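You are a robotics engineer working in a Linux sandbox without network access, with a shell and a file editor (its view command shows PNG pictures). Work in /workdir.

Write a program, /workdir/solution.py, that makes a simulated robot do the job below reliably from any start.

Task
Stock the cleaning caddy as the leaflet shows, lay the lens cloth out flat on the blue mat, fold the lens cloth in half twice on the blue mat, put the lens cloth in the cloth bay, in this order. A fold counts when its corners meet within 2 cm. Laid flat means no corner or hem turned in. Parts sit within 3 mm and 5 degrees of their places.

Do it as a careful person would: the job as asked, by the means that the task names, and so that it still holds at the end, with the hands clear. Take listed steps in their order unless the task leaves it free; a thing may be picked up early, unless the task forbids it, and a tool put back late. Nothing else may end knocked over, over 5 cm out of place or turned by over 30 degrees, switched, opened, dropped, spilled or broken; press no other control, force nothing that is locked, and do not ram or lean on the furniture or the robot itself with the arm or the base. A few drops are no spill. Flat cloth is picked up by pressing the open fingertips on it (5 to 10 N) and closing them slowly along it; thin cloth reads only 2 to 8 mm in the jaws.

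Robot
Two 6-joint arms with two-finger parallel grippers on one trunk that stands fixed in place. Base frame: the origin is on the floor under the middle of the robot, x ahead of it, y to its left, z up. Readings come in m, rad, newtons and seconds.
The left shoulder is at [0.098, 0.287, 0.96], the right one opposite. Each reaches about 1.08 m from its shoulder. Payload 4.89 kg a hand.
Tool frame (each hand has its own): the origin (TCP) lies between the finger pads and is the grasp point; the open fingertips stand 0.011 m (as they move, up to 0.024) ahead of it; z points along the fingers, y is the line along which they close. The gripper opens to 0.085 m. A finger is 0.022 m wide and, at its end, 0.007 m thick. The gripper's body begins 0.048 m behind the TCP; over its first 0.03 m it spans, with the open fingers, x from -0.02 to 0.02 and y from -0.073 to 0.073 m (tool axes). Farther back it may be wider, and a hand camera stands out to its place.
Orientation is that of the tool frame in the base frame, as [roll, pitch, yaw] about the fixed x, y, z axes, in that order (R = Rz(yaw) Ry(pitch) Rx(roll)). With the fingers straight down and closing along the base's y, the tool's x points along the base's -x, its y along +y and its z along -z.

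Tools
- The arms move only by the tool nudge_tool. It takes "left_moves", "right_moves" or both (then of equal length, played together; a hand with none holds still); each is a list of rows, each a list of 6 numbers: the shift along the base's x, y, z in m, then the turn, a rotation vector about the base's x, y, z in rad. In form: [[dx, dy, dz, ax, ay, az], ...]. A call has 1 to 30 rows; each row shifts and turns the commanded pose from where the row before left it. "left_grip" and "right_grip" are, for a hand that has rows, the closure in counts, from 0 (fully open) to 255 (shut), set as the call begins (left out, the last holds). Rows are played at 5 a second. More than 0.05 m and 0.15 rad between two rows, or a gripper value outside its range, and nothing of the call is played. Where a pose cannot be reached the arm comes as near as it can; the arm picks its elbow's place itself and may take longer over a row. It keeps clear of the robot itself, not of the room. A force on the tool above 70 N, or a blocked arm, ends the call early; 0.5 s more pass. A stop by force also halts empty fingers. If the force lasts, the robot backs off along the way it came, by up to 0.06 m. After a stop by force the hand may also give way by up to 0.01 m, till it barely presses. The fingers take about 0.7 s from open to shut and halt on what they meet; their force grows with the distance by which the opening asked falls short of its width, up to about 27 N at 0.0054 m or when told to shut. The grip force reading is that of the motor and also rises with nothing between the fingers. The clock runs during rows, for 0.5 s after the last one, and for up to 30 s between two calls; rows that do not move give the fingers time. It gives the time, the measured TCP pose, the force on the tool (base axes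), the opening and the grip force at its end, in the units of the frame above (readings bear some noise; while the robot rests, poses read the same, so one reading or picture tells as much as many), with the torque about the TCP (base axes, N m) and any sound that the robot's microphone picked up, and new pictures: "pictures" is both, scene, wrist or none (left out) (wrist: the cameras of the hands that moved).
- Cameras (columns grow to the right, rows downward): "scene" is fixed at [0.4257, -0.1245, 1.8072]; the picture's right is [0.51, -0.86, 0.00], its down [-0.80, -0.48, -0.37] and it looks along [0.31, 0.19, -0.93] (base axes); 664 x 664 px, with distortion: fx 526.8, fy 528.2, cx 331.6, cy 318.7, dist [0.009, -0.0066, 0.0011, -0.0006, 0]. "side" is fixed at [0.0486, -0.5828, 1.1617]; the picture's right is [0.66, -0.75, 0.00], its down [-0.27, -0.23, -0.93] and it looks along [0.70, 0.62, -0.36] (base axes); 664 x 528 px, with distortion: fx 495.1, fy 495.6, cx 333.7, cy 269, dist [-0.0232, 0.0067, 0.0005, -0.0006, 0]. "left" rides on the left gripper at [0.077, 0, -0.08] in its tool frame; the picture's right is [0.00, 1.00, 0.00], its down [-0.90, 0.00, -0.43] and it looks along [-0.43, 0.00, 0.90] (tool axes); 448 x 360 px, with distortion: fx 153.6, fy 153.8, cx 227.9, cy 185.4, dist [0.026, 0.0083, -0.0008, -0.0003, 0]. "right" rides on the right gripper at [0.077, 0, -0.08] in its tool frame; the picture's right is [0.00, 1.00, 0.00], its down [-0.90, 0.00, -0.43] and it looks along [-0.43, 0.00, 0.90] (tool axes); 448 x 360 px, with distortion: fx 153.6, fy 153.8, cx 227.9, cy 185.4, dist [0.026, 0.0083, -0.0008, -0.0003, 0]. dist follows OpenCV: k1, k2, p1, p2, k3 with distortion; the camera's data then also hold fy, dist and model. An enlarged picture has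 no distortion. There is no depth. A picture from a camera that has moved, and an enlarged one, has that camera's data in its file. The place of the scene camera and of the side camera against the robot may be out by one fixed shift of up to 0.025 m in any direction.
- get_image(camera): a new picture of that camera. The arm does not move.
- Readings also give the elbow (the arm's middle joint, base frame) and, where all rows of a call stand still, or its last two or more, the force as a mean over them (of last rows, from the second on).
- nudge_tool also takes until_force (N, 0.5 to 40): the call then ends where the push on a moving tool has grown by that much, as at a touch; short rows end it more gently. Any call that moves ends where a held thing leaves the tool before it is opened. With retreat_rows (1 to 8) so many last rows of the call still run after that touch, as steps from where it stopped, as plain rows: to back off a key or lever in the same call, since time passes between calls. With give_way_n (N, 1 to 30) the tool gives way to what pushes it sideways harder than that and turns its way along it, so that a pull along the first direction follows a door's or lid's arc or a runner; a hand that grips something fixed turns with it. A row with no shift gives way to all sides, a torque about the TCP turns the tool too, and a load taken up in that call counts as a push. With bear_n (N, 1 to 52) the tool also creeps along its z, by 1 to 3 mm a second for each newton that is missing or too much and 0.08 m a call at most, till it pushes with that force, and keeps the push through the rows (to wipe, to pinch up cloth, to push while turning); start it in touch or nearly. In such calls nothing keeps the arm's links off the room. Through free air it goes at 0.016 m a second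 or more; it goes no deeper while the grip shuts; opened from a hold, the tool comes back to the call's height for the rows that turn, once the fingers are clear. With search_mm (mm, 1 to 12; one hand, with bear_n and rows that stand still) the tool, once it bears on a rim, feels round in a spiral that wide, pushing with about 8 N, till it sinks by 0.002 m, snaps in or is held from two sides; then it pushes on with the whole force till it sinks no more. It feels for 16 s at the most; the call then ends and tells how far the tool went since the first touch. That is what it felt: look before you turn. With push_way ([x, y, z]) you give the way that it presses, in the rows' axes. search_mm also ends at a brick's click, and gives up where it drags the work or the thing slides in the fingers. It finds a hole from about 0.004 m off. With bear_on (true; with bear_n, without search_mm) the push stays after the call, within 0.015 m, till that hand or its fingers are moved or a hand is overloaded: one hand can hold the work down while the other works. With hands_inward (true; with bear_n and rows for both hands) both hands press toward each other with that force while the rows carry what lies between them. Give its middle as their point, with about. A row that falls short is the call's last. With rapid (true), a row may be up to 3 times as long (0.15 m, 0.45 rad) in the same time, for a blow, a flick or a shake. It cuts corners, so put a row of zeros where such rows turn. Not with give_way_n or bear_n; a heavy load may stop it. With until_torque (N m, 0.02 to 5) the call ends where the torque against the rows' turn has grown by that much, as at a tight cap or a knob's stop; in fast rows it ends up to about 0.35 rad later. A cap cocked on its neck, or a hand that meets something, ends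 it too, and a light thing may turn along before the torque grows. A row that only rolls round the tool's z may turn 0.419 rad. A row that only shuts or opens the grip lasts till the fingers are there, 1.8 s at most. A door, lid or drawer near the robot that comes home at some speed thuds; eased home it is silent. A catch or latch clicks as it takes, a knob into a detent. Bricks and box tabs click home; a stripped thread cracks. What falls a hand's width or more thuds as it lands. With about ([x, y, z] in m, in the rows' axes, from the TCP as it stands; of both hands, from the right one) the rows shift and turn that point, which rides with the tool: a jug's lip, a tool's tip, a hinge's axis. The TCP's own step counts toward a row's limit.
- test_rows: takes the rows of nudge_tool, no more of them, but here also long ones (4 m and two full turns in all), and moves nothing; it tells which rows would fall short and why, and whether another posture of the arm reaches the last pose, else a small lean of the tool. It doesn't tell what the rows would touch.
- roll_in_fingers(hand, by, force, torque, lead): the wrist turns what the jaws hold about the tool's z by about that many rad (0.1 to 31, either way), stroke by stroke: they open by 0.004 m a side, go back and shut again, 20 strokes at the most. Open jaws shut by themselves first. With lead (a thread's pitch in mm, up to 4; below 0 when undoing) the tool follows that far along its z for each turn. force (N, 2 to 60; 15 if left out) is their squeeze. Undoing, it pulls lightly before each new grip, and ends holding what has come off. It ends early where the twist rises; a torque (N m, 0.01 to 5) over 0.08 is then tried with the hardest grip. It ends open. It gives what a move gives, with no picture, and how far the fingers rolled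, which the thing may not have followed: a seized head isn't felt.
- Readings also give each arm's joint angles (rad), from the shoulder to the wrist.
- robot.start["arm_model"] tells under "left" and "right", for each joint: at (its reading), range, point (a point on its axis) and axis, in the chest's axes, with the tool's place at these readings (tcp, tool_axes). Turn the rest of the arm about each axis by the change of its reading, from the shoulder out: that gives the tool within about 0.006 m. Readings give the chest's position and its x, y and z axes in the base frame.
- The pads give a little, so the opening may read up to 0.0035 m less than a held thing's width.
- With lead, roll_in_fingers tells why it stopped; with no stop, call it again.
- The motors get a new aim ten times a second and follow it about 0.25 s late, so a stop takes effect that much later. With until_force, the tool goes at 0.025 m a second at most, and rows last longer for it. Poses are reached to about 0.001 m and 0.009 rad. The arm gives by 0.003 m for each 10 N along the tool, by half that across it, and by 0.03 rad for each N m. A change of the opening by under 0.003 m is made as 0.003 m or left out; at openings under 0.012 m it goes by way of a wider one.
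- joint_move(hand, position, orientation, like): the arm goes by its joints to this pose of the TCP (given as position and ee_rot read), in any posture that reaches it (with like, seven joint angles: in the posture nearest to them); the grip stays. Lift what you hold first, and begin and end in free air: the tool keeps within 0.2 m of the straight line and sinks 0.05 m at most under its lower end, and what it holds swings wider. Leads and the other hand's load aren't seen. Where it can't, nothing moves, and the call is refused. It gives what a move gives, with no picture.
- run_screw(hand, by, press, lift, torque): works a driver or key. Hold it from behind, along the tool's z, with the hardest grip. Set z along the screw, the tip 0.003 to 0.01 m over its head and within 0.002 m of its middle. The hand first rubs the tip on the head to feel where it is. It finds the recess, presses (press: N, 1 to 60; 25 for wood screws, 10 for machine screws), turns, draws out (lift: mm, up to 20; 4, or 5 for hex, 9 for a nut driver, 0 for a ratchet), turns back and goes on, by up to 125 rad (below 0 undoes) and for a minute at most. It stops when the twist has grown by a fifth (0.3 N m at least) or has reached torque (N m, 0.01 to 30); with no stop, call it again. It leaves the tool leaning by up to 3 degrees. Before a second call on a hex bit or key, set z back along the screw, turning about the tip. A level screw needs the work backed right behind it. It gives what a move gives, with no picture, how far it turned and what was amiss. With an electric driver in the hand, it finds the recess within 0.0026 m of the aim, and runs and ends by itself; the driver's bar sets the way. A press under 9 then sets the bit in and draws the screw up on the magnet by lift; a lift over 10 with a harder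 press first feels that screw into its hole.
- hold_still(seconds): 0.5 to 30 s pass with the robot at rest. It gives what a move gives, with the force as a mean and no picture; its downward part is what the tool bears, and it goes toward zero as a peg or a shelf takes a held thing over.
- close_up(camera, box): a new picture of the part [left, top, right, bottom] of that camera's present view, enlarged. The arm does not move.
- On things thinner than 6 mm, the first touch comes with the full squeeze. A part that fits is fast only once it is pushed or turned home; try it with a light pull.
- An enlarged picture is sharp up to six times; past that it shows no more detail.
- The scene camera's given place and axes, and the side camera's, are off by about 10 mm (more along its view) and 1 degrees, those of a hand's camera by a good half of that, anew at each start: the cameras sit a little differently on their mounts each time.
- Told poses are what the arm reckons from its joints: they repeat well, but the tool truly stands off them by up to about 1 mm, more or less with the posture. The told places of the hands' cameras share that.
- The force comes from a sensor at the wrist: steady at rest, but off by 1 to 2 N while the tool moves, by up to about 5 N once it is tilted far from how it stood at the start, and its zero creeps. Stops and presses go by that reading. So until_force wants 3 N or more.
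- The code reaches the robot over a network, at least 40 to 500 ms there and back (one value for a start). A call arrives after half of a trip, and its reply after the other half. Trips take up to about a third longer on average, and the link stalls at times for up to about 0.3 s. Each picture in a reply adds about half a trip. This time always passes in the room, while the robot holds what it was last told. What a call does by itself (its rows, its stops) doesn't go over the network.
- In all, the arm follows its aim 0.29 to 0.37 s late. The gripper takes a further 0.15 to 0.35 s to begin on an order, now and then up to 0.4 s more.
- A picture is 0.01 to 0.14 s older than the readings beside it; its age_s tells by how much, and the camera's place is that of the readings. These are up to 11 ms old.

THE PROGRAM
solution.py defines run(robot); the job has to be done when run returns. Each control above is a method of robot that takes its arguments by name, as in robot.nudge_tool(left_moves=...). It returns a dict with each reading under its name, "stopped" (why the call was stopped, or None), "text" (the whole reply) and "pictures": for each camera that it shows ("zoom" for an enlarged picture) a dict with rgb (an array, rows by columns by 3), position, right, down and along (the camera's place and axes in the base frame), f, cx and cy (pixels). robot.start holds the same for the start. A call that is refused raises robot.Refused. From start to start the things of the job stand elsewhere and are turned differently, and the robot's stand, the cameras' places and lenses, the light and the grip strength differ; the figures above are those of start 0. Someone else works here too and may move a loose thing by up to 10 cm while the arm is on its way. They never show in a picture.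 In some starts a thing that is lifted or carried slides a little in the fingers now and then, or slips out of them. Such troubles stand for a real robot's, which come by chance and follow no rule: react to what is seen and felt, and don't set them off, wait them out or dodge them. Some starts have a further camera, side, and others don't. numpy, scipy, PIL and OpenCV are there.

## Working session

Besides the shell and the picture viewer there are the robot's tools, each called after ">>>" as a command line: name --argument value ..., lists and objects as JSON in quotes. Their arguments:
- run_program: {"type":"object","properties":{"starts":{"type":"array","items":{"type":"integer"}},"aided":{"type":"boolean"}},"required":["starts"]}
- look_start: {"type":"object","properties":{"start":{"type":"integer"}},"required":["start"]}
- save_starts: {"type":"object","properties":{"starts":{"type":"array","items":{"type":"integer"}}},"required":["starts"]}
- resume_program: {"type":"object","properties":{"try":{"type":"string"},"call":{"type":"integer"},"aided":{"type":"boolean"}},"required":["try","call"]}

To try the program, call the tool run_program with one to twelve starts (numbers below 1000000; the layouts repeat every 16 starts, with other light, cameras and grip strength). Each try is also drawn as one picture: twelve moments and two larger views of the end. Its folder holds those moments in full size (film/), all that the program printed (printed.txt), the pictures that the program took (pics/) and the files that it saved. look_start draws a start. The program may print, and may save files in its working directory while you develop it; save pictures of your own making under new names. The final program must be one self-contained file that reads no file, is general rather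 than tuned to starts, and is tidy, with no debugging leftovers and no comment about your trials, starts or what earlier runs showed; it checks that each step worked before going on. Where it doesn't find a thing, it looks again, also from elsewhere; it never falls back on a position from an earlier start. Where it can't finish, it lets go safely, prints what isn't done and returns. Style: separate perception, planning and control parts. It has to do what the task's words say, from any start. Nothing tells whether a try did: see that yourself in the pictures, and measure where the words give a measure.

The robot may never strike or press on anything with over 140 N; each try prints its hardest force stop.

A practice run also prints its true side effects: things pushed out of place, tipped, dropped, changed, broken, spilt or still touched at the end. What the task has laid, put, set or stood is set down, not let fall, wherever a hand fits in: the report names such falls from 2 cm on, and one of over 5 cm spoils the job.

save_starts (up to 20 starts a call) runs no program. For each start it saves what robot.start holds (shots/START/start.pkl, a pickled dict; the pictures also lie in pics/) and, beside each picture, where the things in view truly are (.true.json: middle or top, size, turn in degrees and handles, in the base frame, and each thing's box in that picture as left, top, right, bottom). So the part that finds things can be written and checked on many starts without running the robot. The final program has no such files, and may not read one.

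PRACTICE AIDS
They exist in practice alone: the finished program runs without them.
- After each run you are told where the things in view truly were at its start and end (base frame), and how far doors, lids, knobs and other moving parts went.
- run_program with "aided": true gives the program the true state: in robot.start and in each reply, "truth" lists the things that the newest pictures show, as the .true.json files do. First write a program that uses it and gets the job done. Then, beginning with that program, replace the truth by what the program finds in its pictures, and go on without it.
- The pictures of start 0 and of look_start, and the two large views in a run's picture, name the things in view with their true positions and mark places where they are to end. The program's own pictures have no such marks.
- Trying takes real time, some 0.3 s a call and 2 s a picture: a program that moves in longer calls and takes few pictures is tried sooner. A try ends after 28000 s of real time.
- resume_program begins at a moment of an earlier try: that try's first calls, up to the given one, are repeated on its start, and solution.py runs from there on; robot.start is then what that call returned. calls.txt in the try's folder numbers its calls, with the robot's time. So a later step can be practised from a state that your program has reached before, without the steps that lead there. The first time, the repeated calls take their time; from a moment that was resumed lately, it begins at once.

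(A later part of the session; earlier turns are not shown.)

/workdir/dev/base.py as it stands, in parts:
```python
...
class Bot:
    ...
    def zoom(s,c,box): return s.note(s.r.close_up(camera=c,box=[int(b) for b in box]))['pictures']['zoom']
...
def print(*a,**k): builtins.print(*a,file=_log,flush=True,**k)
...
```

```bash
cd /workdir && cat src/t_stock.py dev/dbg.py
```

```text
# ---------------------------------------------------------------- the job: getting to know the bench

DOWN = [0.0, 0.0, -1.0]


class Bench:
    """What is known of the things on the bench, and the looks that bring it up to date."""

    def __init__(self, body):
        self.body = body
        self.mat = None
        self.edge = None
        self.caddy = None
        self.loose = {}
        self.stocked = []
        self.fallen = set()
        self.heap = np.zeros((0, 3))

    @property
    def height(self):
        return self.mat[3] - MAT_THICKNESS

    def point(self, x, y, z=0.0):
        """A point given from the middle of the mat."""
        return placed([x, y, z], self.mat, self.mat[3])

    def on_bench(self, point):
        x, y, _ = local(point, self.mat)
        return -0.25 < x < 0.3 and abs(y) < 0.8

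    def obstacles(self, without=None):
        parts = [*self.loose.values(), *map(self.caddy.seated, self.stocked)]
        return [part for part in parts if part.kind is not without]

    def floor(self, point):
        """The height of the bench or the mat at a point."""
        return self.mat[3] if abs(local(point, self.mat)[:2]).max() < MAT / 2 else self.height

    def relief(self, without=None):
        shapes = [points for part in self.obstacles(without) for _, points in part.pieces()]
        shapes += [placed(rectangle(0, 0, (MAT, MAT), 0), self.mat, self.mat[3]), placed(LEAFLET, self.mat, self.height),
                   placed(rectangle(0, 0, CADDY, 0), self.caddy.pose, self.caddy.top), self.heap]
        return Relief(self.mat, filter(len, shapes))

    def free_spots(self, near, relief):
        """Level places with room round them, the nearest to a point first."""
        spots = [self.point(x, y) for x in np.arange(-0.1, 0.11, 0.025) for y in np.arange(-0.1, 0.56, 0.025)
                 if abs(y - MAT / 2) > 0.03]
        spots = [at(spot, self.floor(spot)) for spot in spots
                 if relief.lack(np.vstack([circle(*spot[:2], radius, spot[2] + 0.003, 24) for radius in (0.02, 0.045, 0.07)])) < 0]
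        return sorted(spots, key=lambda spot: norm(spot - near))

    def measure(self):
        """Find the mat, and from it and the fingers how the cameras truly sit."""
        body = self.body
        for _ in range(3):
            body.park()
            self.mat = find_mat(body.view("scene"))
            if self.mat is None:
                continue
            views = [body.view("scene", self.point(0, 0), 0.3)]
            for x, y, z, yaw in ((-0.12, 0.22, 0.26, -1.4), (-0.1, 0.17, 0.22, 0.0), (-0.1, 0.14, 0.22, 1.4)):
                body.move({hand: [Pose(self.point(x, SIDE[hand] * y, z), SIDE[hand] * yaw)] for hand in HANDS},
                          {hand: STROKE for hand in HANDS}, rest=1)
                views += [body.view(hand) for hand in HANDS]
            if calibrate(views, self.mat, body.mounts) > 0.12:
                self.edge = find_bench_edge(views[0], self.mat); log('edge',self.edge)
                return
        raise Trouble("the blue mat was not found")

    def look_for_caddy(self):
        body = self.body
        body.park()
        for attempt in range(3):
            rough = search_caddy(body.view("scene"), self.point(0, -0.25), (0.22, 0.45), self.mat[3] + CADDY_HEIGHT - 0.001, self.stocked)
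            caddy = fit_caddy(rough, body.view("scene", rough.point(0, 0), 0.22), 0.004, self.stocked)
            if caddy.score > 0.7:
                self.caddy = caddy
                return
            view = self.look_down("right", self.point(-0.1, -0.2 * attempt))
            caddy = search_caddy(view, self.point(0, -0.25), (0.22, 0.45), rough.top, self.stocked)
            body.park()
            if caddy.score > 0.6:
                self.caddy = caddy
                return
        raise Trouble("the caddy was not found")

    def look_down(self, hand, point, yaw=np.pi * 0.9):
        """A hand's picture of the bench round a point, from high above it."""
        self.body.move({hand: [tips_at(hand, at(point, self.height + 0.25), SIDE[hand] * -yaw)]}, {hand: STROKE}, rest=1)
        return self.body.view(hand)

    def check_caddy(self, view):
        """Bring the caddy's pose up to date from a hand's view; tells whether it was seen."""
        caddy = fit_caddy(self.caddy, view, 0.008, self.stocked)
        if caddy.score < 0.45:
            caddy = search_caddy(view, self.caddy.pose, (0.13, 0.13), self.caddy.top, self.stocked)
        if caddy.score >= 0.45:
            self.caddy = caddy
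        return caddy.score >= 0.45

    def look_for_parts(self):
        """Find all parts that are not in their wells: by the scene camera, then from the hand."""
        body = self.body
        body.park()
        self.loose = {}
        for look in (lambda: body.view("scene", self.point(-0.02, 0.4), 0.3),
                     lambda: body.view("scene", self.point(0, 0), 0.3),
                     lambda: self.look_down("left", self.point(-0.1, 0.15)),
                     lambda: self.look_down("left", self.point(-0.1, 0.45)),
                     lambda: self.look_down("left", self.point(0.0, 0.3), 0.0)):
            view = look()
            self.find_parts([kind for kind in KINDS if kind not in self.stocked and kind not in self.loose], view)
            if len(self.loose) + len(self.stocked) == len(KINDS):
                return

    def find_parts(self, kinds, view):
        """Search a view for parts, the plainest first, each keeping the others off its place."""
        for kind in sorted(kinds, key=lambda kind: (kind in self.fallen, sum(colour == "white" for colour, _ in kind.pieces))):
            others = self.obstacles(kind)

            def free(spot, in_caddy):
                return (self.on_bench(spot) and (caddy_gap(self.caddy.pose, spot[None]) < 0) == in_caddy
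                        and all(part.distance(at(spot, part.middle[2])) > 0.008 for part in others))

            ways = [(self.height, False, False)]
            if kind in self.fallen:
                ways += [(self.height, False, True), *product((self.caddy.top, self.caddy.top - WELL_DEPTH), [True], (False, True))]
            parts = [search(kind, view, floor, partial(free, in_caddy=in_caddy), lying) for floor, in_caddy, lying in ways]
            part = min(filter(None, parts), key=worst_last, default=None)
            if part and part.score > SURE:
                beside = caddy_gap(self.caddy.pose, part.middle[None]) > 0
                self.loose[kind] = replace(part, foot=part.foot + UP * beside * (self.floor(part.middle) - self.height))
                err(self.loose[kind],'found')

    def look_for_heap(self):
        view = self.body.view("scene")
        outlines = blobs(view.likeness("yellow") > 0.6, 300)
        if outlines:
            self.heap = view.on_plane(outlines[0], self.height + 0.008) + UP * 0.008


# ---------------------------------------------------------------- the job: stocking the caddy

def at_height(pose, z):
    return pose.raised(z - pose.position[2])


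def move_caddy(body, bench, goal, slack):
    """Take the caddy with the right hand and bring it to a pose: the empty one is lifted, the full one is drawn."""
    def plan():
        found = plan_drag("right", bench.caddy, caddy_route(bench.caddy.pose, goal, bench.mat), bench.stocked, bench.obstacles())
        if found is None:
            raise Trouble("no grip on the caddy is free")
        return found

    for _ in range(8):
        before = bench.caddy
        if norm((before.pose - goal)[:2]) < slack and abs(wrap(before.pose[2] - goal[2])) < 5 * slack:
            return
        (first, *_), _, opening = plan()
        body.move({"right": [tips_at("right", first.tip + UP * 0.13, first.yaw, first.lean)]}, {"right": opening}, rest=1)
        if bench.check_caddy(body.view("right")) and norm((bench.caddy.pose - before.pose)[:2]) < 0.01:
            poses, width, opening = plan()
            body.move({"right": [poses[0].raised(0.03)]}, {"right": opening}, step=0.03)
            if not body.move({"right": poses[:1]}, until_force=8):
                body.jaws({"right": 0.0})
                if abs(body.opening("right") - width) < 0.005:
                    lift = 0.012 if not bench.stocked else 0.001 if bench.floor(before.point(0, 0)) > bench.height else 0.006
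                    body.move({"right": [poses[0].raised(lift)]}, step=0.006)
                    log('lifted',body.force('right'),body.readings['right_wrist_torque'],CLOCK)
                    body.move({"right": [pose.raised(lift) for pose in poses[1:]]}, step=0.032, spin=0.13, until_force=20)
                    log('dragged',body.force('right'),body.readings['right_wrist_torque'],body.opening('right'),CLOCK)
                    body.move({"right": [at_height(body.pose("right"), poses[0].position[2] + 0.001)]}, until_force=9)
                body.jaws({"right": opening})
            body.move({"right": [body.pose("right").raised(0.03)]})
        bench.look_for_caddy()
        cad(bench,'after drag',goal)
    raise Trouble("the caddy could not be brought to its place")


class Grasp:
    """A part in the left hand, watched by that hand's camera."""

    def __init__(self, body, part):
        self.body, self.kind = body, part.kind
        state = body.state("left")
        self.part = replace(part, foot=part.foot - state.axes[:, 1] * part.in_frame(state).middle[1])
        self.held = self.part.in_frame(state)
        self.first_view = self.look()

    def look(self):
        return self.body.view("left", self.body.tip("left"), 0.07)

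    def holds(self):
        """Whether the part is still in the fingers; finds how it sits there."""
        if self.body.opening("left") < 0.0015:
            return False
        self.held = slippage(self.part, self.first_view, self.look())
        err(replace(self.held.carried(self.body.state('left')),score=self.held.score),'  held %.1f deg %s'%(np.degrees(np.arccos(min(1,self.held.carried(self.body.state('left')).axes[2,2]))),(self.held.middle-self.part.in_frame(self.first_view.hand).middle).round(3)))
        return self.held.score > 0.3

    def let_go(self, play):
        """Open a little and rise clear of the part."""
        body = self.body
        body.jaws({"left": body.opening("left") + 2 * play})
        top = self.held.carried(body.state("left")).middle[2] + self.kind.height / 2
        body.move({"left": [body.pose("left").raised(max(0.03, top + 0.02 - body.tip("left")[2]))]}, step=0.03, rest=1)


def hover_over(body, bench, pose, opening):
    """Go over all that stands on the bench to a place above a pose."""
    ceiling = max(0.1 + bench.height, *(part.middle[2] + part.kind.height / 2 for part in bench.obstacles())) + 0.025
    way = [tips_at("left", at(p.tip, max(ceiling, p.tip[2])), p.yaw, p.lean) for p in (body.pose("left"), pose)]
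    return body.move({"left": way}, {"left": opening}, rest=1)


def take_part(body, bench, kind):
    """Grip a part with the left hand. Gives the grasp and the hand's turn at the well, or None if it was not there."""
    part, obstacles = bench.loose[kind], bench.obstacles(kind)
    if part.upright:
        plan = plan_transfer("left", part, bench.caddy.seated(kind), obstacles)
    else:
        plan = plan_pick_up("left", part, obstacles, bench.relief(kind))
    if plan is None:
        raise Trouble(f"the {kind.name} or its well is out of reach")
    opening = plan.width + 0.014
    hover_over(body, bench, plan.grip if part.upright else Pose(part.middle, plan.grip.yaw), opening if part.upright else STROKE)
    seen = locate(part, body.view("left", part.middle, 0.075), 0.012)
    err(seen,'seen'); log('  plan',plan.grip.yaw,pitch_of(plan.grip),plan.put_yaw,hand_clearance(plan.grip,opening,obstacles))
    if seen.score < SURE:
        bench.fallen.add(kind)
        return None
    turning = seen.axes @ part.axes.T
    grip = Pose(seen.foot + turning @ (plan.grip.position - part.foot), plan.grip.yaw + bearing(turning[:, 0]), turning @ plan.grip.lean)
    way = [at_height(grip, body.pose("left").position[2] - 0.012), grip]
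    if kind in bench.fallen:
        body.move({"left": way[:1]}, {"left": opening})
        body.move({"left": way[1:]}, until_force=6)
    else:
        body.move({"left": way}, step=0.025)
    body.jaws({"left": 0.0})
    log('  grip',body.opening('left'),plan.width,body.readings['left_finger_force'],body.force('left'),body.pose('left').position-grip.position)
    if abs(body.opening("left") - plan.width) > 0.005 or norm(body.pose("left").position - grip.position) > 0.008:
        body.jaws({"left": opening})
        body.move({"left": way[:1]}, step=0.03)
        return None
    del bench.loose[kind]
    return Grasp(body, seen), plan.put_yaw


def carry(body, bench, grasp, goal):
    """Bring the held part over the pose that `goal` gives for it, with a look at it before the caddy and at the end."""
    for _ in range(4):
        held, relief = grasp.held, bench.relief()
        way = carry_way("left", held, body.opening("left"), body.pose("left"), goal(held), relief)
        apart = [caddy_gap(bench.caddy.pose, pose.position[None]) > 0.07 for pose in way]
        leg = way[:apart.index(False)] if apart[1] and not apart[-1] else way
        log('  way',[int(1000*(held.carried(p).middle[2]-held.kind.height/2-bench.height)) for p in leg])
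        stopped = body.move({"left": leg}, step=0.03, rest=1)
        if not grasp.holds():
            return False
        if not stopped and leg is way and norm(goal(grasp.held).position - goal(held).position) < 0.01:
            return True
    return False


def set_down(body, bench, grasp):
    """Put the held part on a free place of the bench."""
    relief, now = bench.relief(), body.pose("left")
    spots = bench.free_spots(now.position, relief)

    def goal(held):
        return plan_set_down("left", held, now, spots, relief) or at_height(now, bench.height + 0.03)

    log('  set down',goal(grasp.held))
    carry(body, bench, grasp, goal)
    put_down_here(body, bench, grasp)


def put_down_here(body, bench, grasp):
    if body.opening("left") > 0.0015:
        body.move({"left": [at_height(body.pose("left"), bench.height + 0.015)]}, until_force=4)
    grasp.let_go(0.007)
    bench.fallen.add(grasp.kind)


def put_part(body, bench, grasp, yaw):
    """Carry the held part to its well and stand it in; tells whether it went home."""
    kind = grasp.kind

    def home(held):
        turning = wrap(bench.caddy.pose[2] + np.pi / 2 - yaw, np.pi / 2) if kind.length else 0.0
        return standing_up(held, bench.caddy.seated(kind).foot, yaw + turning)

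    def short():
        return body.pose("left").position[2] - home(grasp.held).position[2]

    for _ in range(2):
        if not carry(body, bench, grasp, home):
            put_down_here(body, bench, grasp)
            return False
        bench.check_caddy(body.view("left"))
        cad(bench,'  wrist')
        goal = home(grasp.held)
        if hand_clearance(goal, body.opening("left") + 0.008, bench.obstacles()) < 0:
            break
        body.move({"left": [at_height(goal, body.pose("left").position[2] - 0.005), goal.raised(WELL_DEPTH + 0.008)]}, step=0.015)
        body.move({"left": [goal.raised(-0.005)]}, until_force=6)
        log('  depth left',body.pose('left').position-goal.position,body.force('left'))
        if short() > WELL_DEPTH - 0.006:
            body.stay(["left"], 3, bear_n=8, search_mm=6, push_way=DOWN)
            log('  searched',body.pose('left').position-goal.position,body.force('left'))
        if short() < WELL_DEPTH - 0.006:
            felt_home = abs(short()) < 0.004 and grasp.holds() and abs(short()) < 0.004
            grasp.let_go(0.004)
            seat = bench.caddy.seated(kind)
            seen = locate(seat, body.view("left", seat.middle, 0.075), 0.004)
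            err(seen,'  seated %s'%felt_home)
            if seen.score > (0.25 if felt_home else 0.4):
                bench.stocked.append(kind)
                return True
            bench.fallen.add(kind)
            return False
        body.move({"left": [body.pose("left").raised(HEADROOM)]}, step=0.01)
    set_down(body, bench, grasp)
    return False


def stock_part(body, bench, kind):
    for _ in range(9):
        part = bench.loose.get(kind)
        if part and part.upright and norm(part.foot - bench.caddy.seated(kind).foot) < 0.004:
            bench.stocked.append(bench.loose.pop(kind).kind)
            return
        taken = part and take_part(body, bench, kind)
        if taken and taken[1] is None:
            set_down(body, bench, taken[0])
        elif taken and put_part(body, bench, *taken):
            return
        elif not part:
            bench.fallen.add(kind)
        log('AGAIN',kind.name)
        bench.look_for_caddy()
        bench.look_for_parts()
    raise Trouble(f"the {kind.name} is not in its well")


def stock_caddy(body, bench):
    """Bring the caddy within the left hand's reach, stock it, and draw it off the mat."""
    bench.look_for_caddy()
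    bench.look_for_heap()
    bench.look_for_parts()
    occupied = np.vstack([bench.heap] + [part.ring(0, part.kind.radius) for part in bench.loose.values()])
    move_caddy(body, bench, stocking_place(bench.mat, occupied), 0.02)
    for kind in KINDS:
        stock_part(body, bench, kind)
    bench.look_for_caddy()
    move_caddy(body, bench, np.array([*bench.point(-0.04, -0.4)[:2], bench.mat[2] - np.pi / 2]), 0.025)


import builtins, os, pickle, time
np.set_printoptions(precision=4, suppress=True, linewidth=170)
_log=open('log.txt','w')
def log(*a): builtins.print(*a,file=_log,flush=True)
def variant(): return int(os.getcwd().split('start')[-1].split('_')[0])//16
TRUTH={}; CLOCK=[0,0]
class Spy:
    def __init__(s,r): s._r=r; s.start=r.start; s.Refused=r.Refused; s._n(r.start)
    limit=staticmethod(lambda x:0)
    def _n(s,x):
        for t in x.get('truth') or []: TRUTH[t['name']]=t
        if 'clock' in x: CLOCK[0]=x['clock']
        if x.get('stopped') and 'as much as was asked' not in x['stopped']: log('   [%d %.0f] stopped:'%(CLOCK[1],CLOCK[0]),x['stopped'][:100])
        s.limit(x)
        s.text=x.get('text','')
        if 'short' in s.text and not x.get('stopped'): log('   [%d] text:'%CLOCK[1],s.text[:400].replace('\n',' '))
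        return x
    def __getattr__(s,n):
        f=getattr(s._r,n)
        def g(**k): CLOCK[1]+=1; return s._n(f(**k))
        return g
def own(): return np.array(TRUTH['lens cloth']['own_corners'])
def cl(tag=''):
    t=TRUTH['lens cloth']; log('[%d %.0f]'%(CLOCK[1],CLOCK[0]),tag,'cloth',t['own_corners'],t.get('lies_open'),t.get('top_z'))
def save(name,v): cv2.imwrite(name+'.png',v.rgb[:,:,::-1].astype(np.uint8))
def topview(v,P,rad,z=0.744,n=500):
    a=np.linspace(rad,-rad,n); X,Y=np.meshgrid(P[0]+a,P[1]+a,indexing='ij')
    return v.sample(v.pixel(np.stack([X,Y,X*0+z],-1))).astype(np.uint8)
def top(b,name,P,rad=0.25):
    v=b.view('scene',P,rad*1.2); cl(name); cv2.imwrite(name+'.png',topview(v,P,rad)[:,:,::-1])
def wz(b,name,h='left'): save(name,b.view(h,b.tip(h),0.05))
def err(p,tag):
    t=TRUTH[p.kind.name]; log('[%d %.0f]'%(CLOCK[1],CLOCK[0]),tag,p.kind.name,'%.2f'%p.score,np.round((p.foot+p.axes[:,2]*p.kind.height/2-t['centre'])*1000,1),'tilt',t['tilt'])
def cad(b,tag,goal=None):
    t=TRUTH['cleaning caddy']; c=b.caddy
    log('[%d %.0f]'%(CLOCK[1],CLOCK[0]),tag,'caddy %.2f'%c.score,c.pose,'top %.4f'%c.top,'err',np.round((c.pose[:2]-t['centre'][:2])*1000,1),round(np.degrees(c.pose[2])-t['yaw'],1),goal)
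VIEWS=[]
_view=Body.view
def _v(self,camera,*a):
    v=_view(self,camera,*a); VIEWS.append((CLOCK[1],camera,v,dict(TRUTH))); return v
Body.view=_v
def dump(bench=None):
    out=[dict(call=c,camera=k,rgb=v.rgb.astype(np.uint8),position=v.told_place,right=v.told_axes[:,0],down=v.told_axes[:,1],along=v.told_axes[:,2],f=v.focal[0],fy=v.focal[1],cx=v.centre[0]+.5,cy=v.centre[1]+.5,dist=v.dist,mount=v.mount,hand=v.hand and (v.hand.position,v.hand.axes,v.hand.opening),truth=t) for c,k,v,t in VIEWS]
    pickle.dump(dict(views=out,mat=bench and bench.mat),open('views.pkl','wb'))
```

```bash
cd /workdir && for n in 18 34 2 14 30; do echo == $n; grep -E '^GAP (f1|f2)|^PINCH| r1 | f1 | x |overhang|seen|TROUB|taut|stopped|span' runs/040_start$n/log.txt | head -14 | cut -c1-190; done; ls runs/040_start18 runs/040_start18/pics | head -80
```

```text
== 18
[40 56] x spread 0.311 open 0.35 chords [0.036 0.23  0.248 0.233] size [0.225 0.248] flat False
PINCH [0.0017] Al[  6  10 -12]
PINCH [0.002] Br[ 0 -1  2]
taut 0.288 [0.0017, 0.002]
[92 155] r1 spread 0.933 open 0.99 chords [0.294 0.291 0.298 0.292] size [0.294 0.319] flat True
GAP r1   D-A (-301 -18   0) C-B (-296 -17   0)
span [ 0.7148 -0.0858  0.7445] 1.62 0.266 True [array([-0.,  0.]), array([0., 0.])]
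PINCH [0.0096, 0.0023] Dl[-5 13 15] Cr[  0 -12   1]
   seen left A landed [-14.  19.  -4.] err [ 9. -0.  4.]
   seen right B landed [-11.  -1.  -2.] err [ -5. -11.   2.]
[114 192] x spread 0.364 open 0.41 chords [0.288 0.137 0.291 0.087] size [0.139 0.298] flat False
[117 194] x spread 0.365 open 0.41 chords [0.289 0.138 0.292 0.087] size [0.139 0.299] flat False
PINCH [0.0032] Al[ -8  -6 -14] Dl[6 2 8]
[130 222] x spread 0.257 open 0.29 chords [0.106 0.161 0.125 0.273] size [0.117 0.313] flat False
== 34
[40 52] x spread 0.315 open 0.35 chords [0.042 0.23  0.247 0.227] size [0.226 0.248] flat False
PINCH [0.0021] Al[  4  10 -16]
PINCH [0.0021] Br[0 0 2]
taut 0.290 [0.0021, 0.0021]
[84 145] r1 spread 0.950 open 1.0 chords [0.296 0.297 0.295 0.291] size [0.304 0.318] flat True
GAP r1   D-A (-296 -22   0) C-B (-297 -16  -2)
span [ 0.7108 -0.0819  0.7437] 1.60 0.262 True [array([-0.,  0.]), array([0., 0.])]
PINCH [0.0023, 0.0023] Dl[-1 15  1] Cr[  0 -15  -1]
[102 177] r1 spread 0.921 open 0.98 chords [0.287 0.298 0.283 0.295] size [0.303 0.307] flat True
GAP r1   D-A (-289 -13   1) C-B (-291  -6  -2)
span [ 0.7334 -0.076   0.7437] 1.56 0.267 True [array([0., 0.]), array([0., 0.])]
PINCH [0.0023, 0.0023] Dl[ 0 16  0] Cr[ -1 -12  -1]
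   seen left A landed [-13.  22.  -4.] err [7. 0. 4.]
   seen right B landed [-16.  -3.  -1.] err [-3. -8.  1.]
== 2
[40 52] x spread 0.315 open 0.35 chords [0.035 0.231 0.249 0.234] size [0.225 0.249] flat False
PINCH [0.0023] Al[8 6 4]
PINCH [0.0016] Br[ 7  1 -7]
taut 0.291 [0.0021, 0.0016]
[92 167] r1 spread 0.939 open 0.99 chords [0.296 0.288 0.293 0.294] size [0.302 0.312] flat True
GAP r1   D-A (-295   9 -13) C-B (-299   4  -2)
span [ 0.7168 -0.0659  0.7446] 1.53 0.269 True [array([0., 0.]), array([0., 0.])]
PINCH [0.0023, 0.0023] Dl[ 0 12 -1] Cr[ -1 -14   1]
   seen left A landed [-5.  1. -5.] err [4. 2. 5.]
   seen right B landed [-4.  4.  1.] err [-1.  2. -1.]
[115 210] f1 spread 0.485 open 0.53 chords [0.3   0.134 0.303 0.14 ] size [0.156 0.309] flat False
GAP f1   D-A (  6  -3   4) C-B (  3   1   7)
   overhang [0.0075 0.0096] near err [[2.0, -1.0, 7.0], [-4.0, 2.0, 3.0]] far err [[-3.0, 3.0, 4.0], [-6.0, 2.0, -3.0]]
PINCH [0.0023, 0.0028] Ar[-13 -18   6] Dr[-12 -18   7]
== 14
[45 61] x spread 0.312 open 0.35 chords [0.24  0.179 0.073 0.248] size [0.216 0.256] flat False
PINCH [0.0019] Al[13 10 -8]
PINCH [0.0019] Br[10  2 -8]
taut 0.289 [0.0019, 0.0019]
[109 204] r1 spread 0.940 open 0.98 chords [0.284 0.29  0.3   0.294] size [0.3   0.317] flat True
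GAP r1   D-A (-302  -1   0) C-B (-289  -6   0)
span [ 0.6642 -0.0685  0.7442] 1.58 0.269 True [array([-0.,  0.]), array([0., 0.])]
   [115 214] stopped: stopped in row 1 (left hand): the held thing left the tool; the commanded pose is now the measured o
PINCH [0.0026, 0.0026] Dl[ 0 12  0] Cr[  0 -13  -1]
   seen left A landed [-10. -10.   1.] err [ 4.  4. -1.]
   seen right B landed [-10.  -0.  16.] err [ -1.  -5. -16.]
[131 241] f1 spread 0.463 open 0.5 chords [0.291 0.14  0.295 0.148] size [0.148 0.308] flat False
GAP f1   D-A (  6  11   1) C-B (  2  10  -3)
   overhang [0.0079 0.0117] near err [[5.0, 7.0, 2.0], [-1.0, -4.0, 1.0]] far err [[-3.0, 2.0, -6.0], [-5.0, -8.0, -3.0]]
== 30
[45 62] x spread 0.311 open 0.35 chords [0.039 0.231 0.248 0.228] size [0.226 0.247] flat False
PINCH [0.0025] Al[9 8 6]
PINCH [0.002] Br[1 0 5]
taut 0.290 [0.0025, 0.002]
[89 159] r1 spread 0.939 open 1.0 chords [0.298 0.289 0.292 0.292] size [0.302 0.313] flat True
GAP r1   D-A (-294   5 -14) C-B (-301   0  -3)
span [ 0.6702 -0.0697  0.7442] 1.54 0.267 True [array([0., 0.]), array([0., 0.])]
PINCH [0.0025, 0.0025] Dl[ 0 14 -1] Cr[ -1 -15   0]
   seen left A landed [-9. -2. -0.] err [5. 3. 0.]
   seen right B landed [-8.  2.  7.] err [-1.  3. -7.]
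[111 199] f1 spread 0.476 open 0.52 chords [0.294 0.146 0.298 0.145] size [0.15  0.311] flat False
GAP f1   D-A (  9   6   7) C-B (  3  17   0)
   overhang [0.0076 0.0112] near err [[5.0, 6.0, 5.0], [-4.0, 0.0, -2.0]] far err [[-5.0, -1.0, -0.0], [-8.0, -18.0, -0.0]]
PINCH [0.0025, 0.0025] Ar[-15 -19   9] Dr[-11 -15   7]
runs/040_start18:
calls.txt
film
film.png
log.txt
pics
printed.txt
solution.py
t1x.png
t2r1.png
t3x.png
t4x.png
t5x.png
t6x.png
t7x.png
t8x.png
t9x.png
views.pkl

runs/040_start18/pics:
000_left.json
000_left.png
000_right.json
000_right.png
000_scene.json
000_scene.png
000_side.json
000_side.png
001_scene.json
001_scene.png
002_left.json
002_left.png
003_right.json
003_right.png
005_scene.json
005_scene.png
033_scene.json
033_scene.png
034_zoom.json
034_zoom.png
036_left.json
036_left.png
037_right.json
037_right.png
040_left.json
040_left.png
041_right.json
041_right.png
043_left.json
043_left.png
044_right.json
044_right.png
047_scene.json
047_scene.png
048_zoom.json
048_zoom.png
051_zoom.json
051_zoom.png
053_zoom.json
053_zoom.png
055_zoom.json
055_zoom.png
058_zoom.json
058_zoom.png
082_left.json
082_left.png
084_scene.json
084_scene.png
085_zoom.json
085_zoom.png
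088_zoom.json
088_zoom.png
090_zoom.json
090_zoom.png
099_right.json
099_right.png
112_scene.json
112_scene.png
113_zoom.json
113_zoom.png
```

```bash
cd /workdir && cat mg.py; cat dev/views.py; ls runs/040_start34/ runs/040_start34/pics | tr '\n' ' '; sed -n 1,60p runs/040_start34/log.txt | cut -c1-200 | tail -28
```

```text
#!/usr/bin/env python3
"""mg.py out size perrow pattern dirs... : grid"""
import sys,cv2,numpy as np,glob,re,os
out,H,per,pat=sys.argv[1],int(sys.argv[2]),int(sys.argv[3]),sys.argv[4]; ims=[]
for d in sys.argv[5:]:
  for d in sorted(glob.glob('runs/'+d+'*')):
    for f in sorted([f for f in glob.glob(d+'/[tw][0-9]*.png') if re.search(pat,os.path.basename(f))],key=lambda f:int(re.search(r'/[tw](\d+)',f)[1])):
        i=cv2.imread(f)
        if i.shape[1]>i.shape[0]: k=(i.shape[1]-i.shape[0])//2; i=i[:,k:k+i.shape[0]]
        i=cv2.resize(i,(H,H),interpolation=cv2.INTER_AREA); cv2.putText(i,d[5:].replace('_start','/')+' '+os.path.basename(f)[1:-4],(3,14),0,0.45,(255,0,255),1); ims.append(i)
ims+=[ims[0]*0]*(-len(ims)%per)
cv2.imwrite(out,np.vstack([np.hstack(ims[k:k+per]) for k in range(0,len(ims),per)]))
import sys; sys.path.insert(0,'/workdir')
from lib import *
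import pickle
np.set_printoptions(precision=4,suppress=True,linewidth=170)
def load(run):
    d=pickle.load(open(f'/workdir/runs/{run}/views.pkl','rb')); out=[]
    for v in d['views']:
        w=View(v,v['mount'],v['hand'] and HandState(*v['hand'])); w.call=v['call']; w.camera=v['camera']; w.truth=v['truth']; out.append(w)
    return out,d['mat']
def sheet(ims,cols,name,h=300):
    ims=[cv2.resize(np.ascontiguousarray(i).astype(np.uint8),(int(h*1.25),h),interpolation=cv2.INTER_AREA) for i in ims]
    while len(ims)%cols: ims.append(ims[0]*0)
    cv2.imwrite('/workdir/v/'+name+'.png',np.vstack([np.hstack(ims[k:k+cols]) for k in range(0,len(ims),cols)])[:,:,::-1])
runs/040_start34/: calls.txt film film.png log.txt pics printed.txt solution.py t1x.png t2r1.png t3r1.png t4x.png t5x.png t6x.png t7x.png t8x.png t9x.png views.pkl  runs/040_start34/pics: 000_left.json 000_left.png 000_right.json 000_right.png 000_scene.json 000_scene.png 000_side.json 000_side.png 001_scene.json 001_scene.png 002_left.json 002_left.png 003_right.json 003_right.png 005_scene.json 005_scene.png 032_scene.json 032_scene.png 033_zoom.json 033_zoom.png 035_left.json 035_left.png 036_right.json 036_right.png 039_left.json 039_left.png 040_right.json 040_right.png 042_left.json 042_left.png 043_right.json 043_right.png 046_scene.json 046_scene.png 047_zoom.json 047_zoom.png 050_zoom.json 050_zoom.png 052_zoom.json 052_zoom.png 054_zoom.json 054_zoom.png 057_zoom.json 057_zoom.png 071_left.json 071_left.png 073_scene.json 073_scene.png 074_zoom.json 074_zoom.png 077_zoom.json 077_zoom.png 079_zoom.json 079_zoom.png 088_right.json 088_right.png 102_scene.json 102_scene.png 103_zoom.json 103_zoom.png 106_left.json 106_left.png 112_right.json 112_right.png 123_scene.json 123_scene.png 124_zoom.json 124_zoom.png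 127_left.json 127_left.png 133_right.json 133_right.png 139_zoom.json 139_zoom.png 140_zoom.json 140_zoom.png 148_scene.json 148_scene.png 149_zoom.json 149_zoom.png 151_scene.json 151_scene.png 152_zoom.json 152_zoom.png 160_left.json 160_left.png 166_scene.json 166_scene.png 167_zoom.json 167_zoom.png 174_right.json 174_right.png 184_scene.json 184_scene.png 185_zoom.json 185_zoom.png 193_right.json 193_right.png 199_scene.json 199_scene.png 200_zoom.json 200_zoom.png 207_left.json 207_left.png 212_scene.json 212_scene.png 213_zoom.json 213_zoom.png PINCH [0.0021] Br[0 0 2]
taut 0.290 [0.0021, 0.0021]
[76 129] hang cloth [[0.754, 0.084, 1.064], [0.749, -0.22, 1.076], [0.742, -0.211, 0.792], [0.702, 0.055, 0.792]] 0.1 1.083
[84 145] r1 spread 0.950 open 1.0 chords [0.296 0.297 0.295 0.291] size [0.304 0.318] flat True
GAP r1   D-A (-296 -22   0) C-B (-297 -16  -2)
span [ 0.7108 -0.0819  0.7437] 1.60 0.262 True [array([-0.,  0.]), array([0., 0.])]
   unmoved 1.00 0.00
PINCH [0.0023, 0.0023] Dl[-1 15  1] Cr[  0 -15  -1]
[102 177] r1 spread 0.921 open 0.98 chords [0.287 0.298 0.283 0.295] size [0.303 0.307] flat True
GAP r1   D-A (-289 -13   1) C-B (-291  -6  -2)
span [ 0.7334 -0.076   0.7437] 1.56 0.267 True [array([0., 0.]), array([0., 0.])]
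   unmoved 0.91 0.00
PINCH [0.0023, 0.0023] Dl[ 0 16  0] Cr[ -1 -12  -1]
   seen left A landed [-13.  22.  -4.] err [7. 0. 4.]
   seen right B landed [-16.  -3.  -1.] err [-3. -8.  1.]
[124 216] x spread 0.347 open 0.38 chords [0.285 0.135 0.275 0.099] size [0.136 0.3  ] flat False
[127 217] x spread 0.349 open 0.38 chords [0.285 0.135 0.277 0.099] size [0.136 0.301] flat False
PINCH [0.0023] Al[-14  -2 -13] Dl[ -9 -13 -12]
[140 249] x spread 0.409 open 0.45 chords [0.223 0.173 0.286 0.198] size [0.162 0.385] flat False
tail [ 0.8621 -0.1537  0.7437] 0.38379945157916906
PINCH [0.0021] Br[  5 -11  10]
[156 283] x spread 0.433 open 0.48 chords [0.38  0.126 0.171 0.287] size [0.222 0.381] flat False
PINCH [0.0023] Ar[-19  20  -5] Cr[-4  4  7]
[170 314] x spread 0.408 open 0.45 chords [0.136 0.267 0.349 0.145] size [0.21 0.35] flat False
PINCH [0.0021] Bl[-19  -7  16]
[182 341] x spread 0.393 open 0.44 chords [0.132 0.315 0.305 0.116] size [0.146 0.391] flat False
tail [ 0.7678 -0.1552  0.7437] 0.38145988788792984
TROUBLE time
```

```bash
cd /workdir && cat > /tmp/m1.py <<'E'
import cv2,numpy as np
P='runs/040_start34/pics/'
ims=[cv2.imread(P+f) for f in ('139_zoom.png','140_zoom.png','149_zoom.png')]+[cv2.imread('runs/040_start34/t4x.png')]
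P='runs/040_start18/pics/'
import glob
print(sorted(glob.glob(P+'*.png'))[24:36])
z=[f for f in sorted(glob.glob(P+'*zoom.png')) if int(f.split('/')[-1][:3])>113]
ims+=[cv2.imread(f) for f in (z[0],z[1],z[2])]+[cv2.imread('runs/040_start18/t3x.png')]
ims=[cv2.resize(i,(450,380),interpolation=cv2.INTER_AREA) for i in ims]
cv2.imwrite('v/a.png',np.vstack([np.hstack(ims[:4]),np.hstack(ims[4:])]))
E
python3 /tmp/m1.py
```

```text
['runs/040_start18/pics/085_zoom.png', 'runs/040_start18/pics/088_zoom.png', 'runs/040_start18/pics/090_zoom.png', 'runs/040_start18/pics/099_right.png', 'runs/040_start18/pics/112_scene.png', 'runs/040_start18/pics/113_zoom.png', 'runs/040_start18/pics/116_left.png', 'runs/040_start18/pics/122_right.png', 'runs/040_start18/pics/128_zoom.png', 'runs/040_start18/pics/129_zoom.png', 'runs/040_start18/pics/138_scene.png', 'runs/040_start18/pics/139_zoom.png']
```

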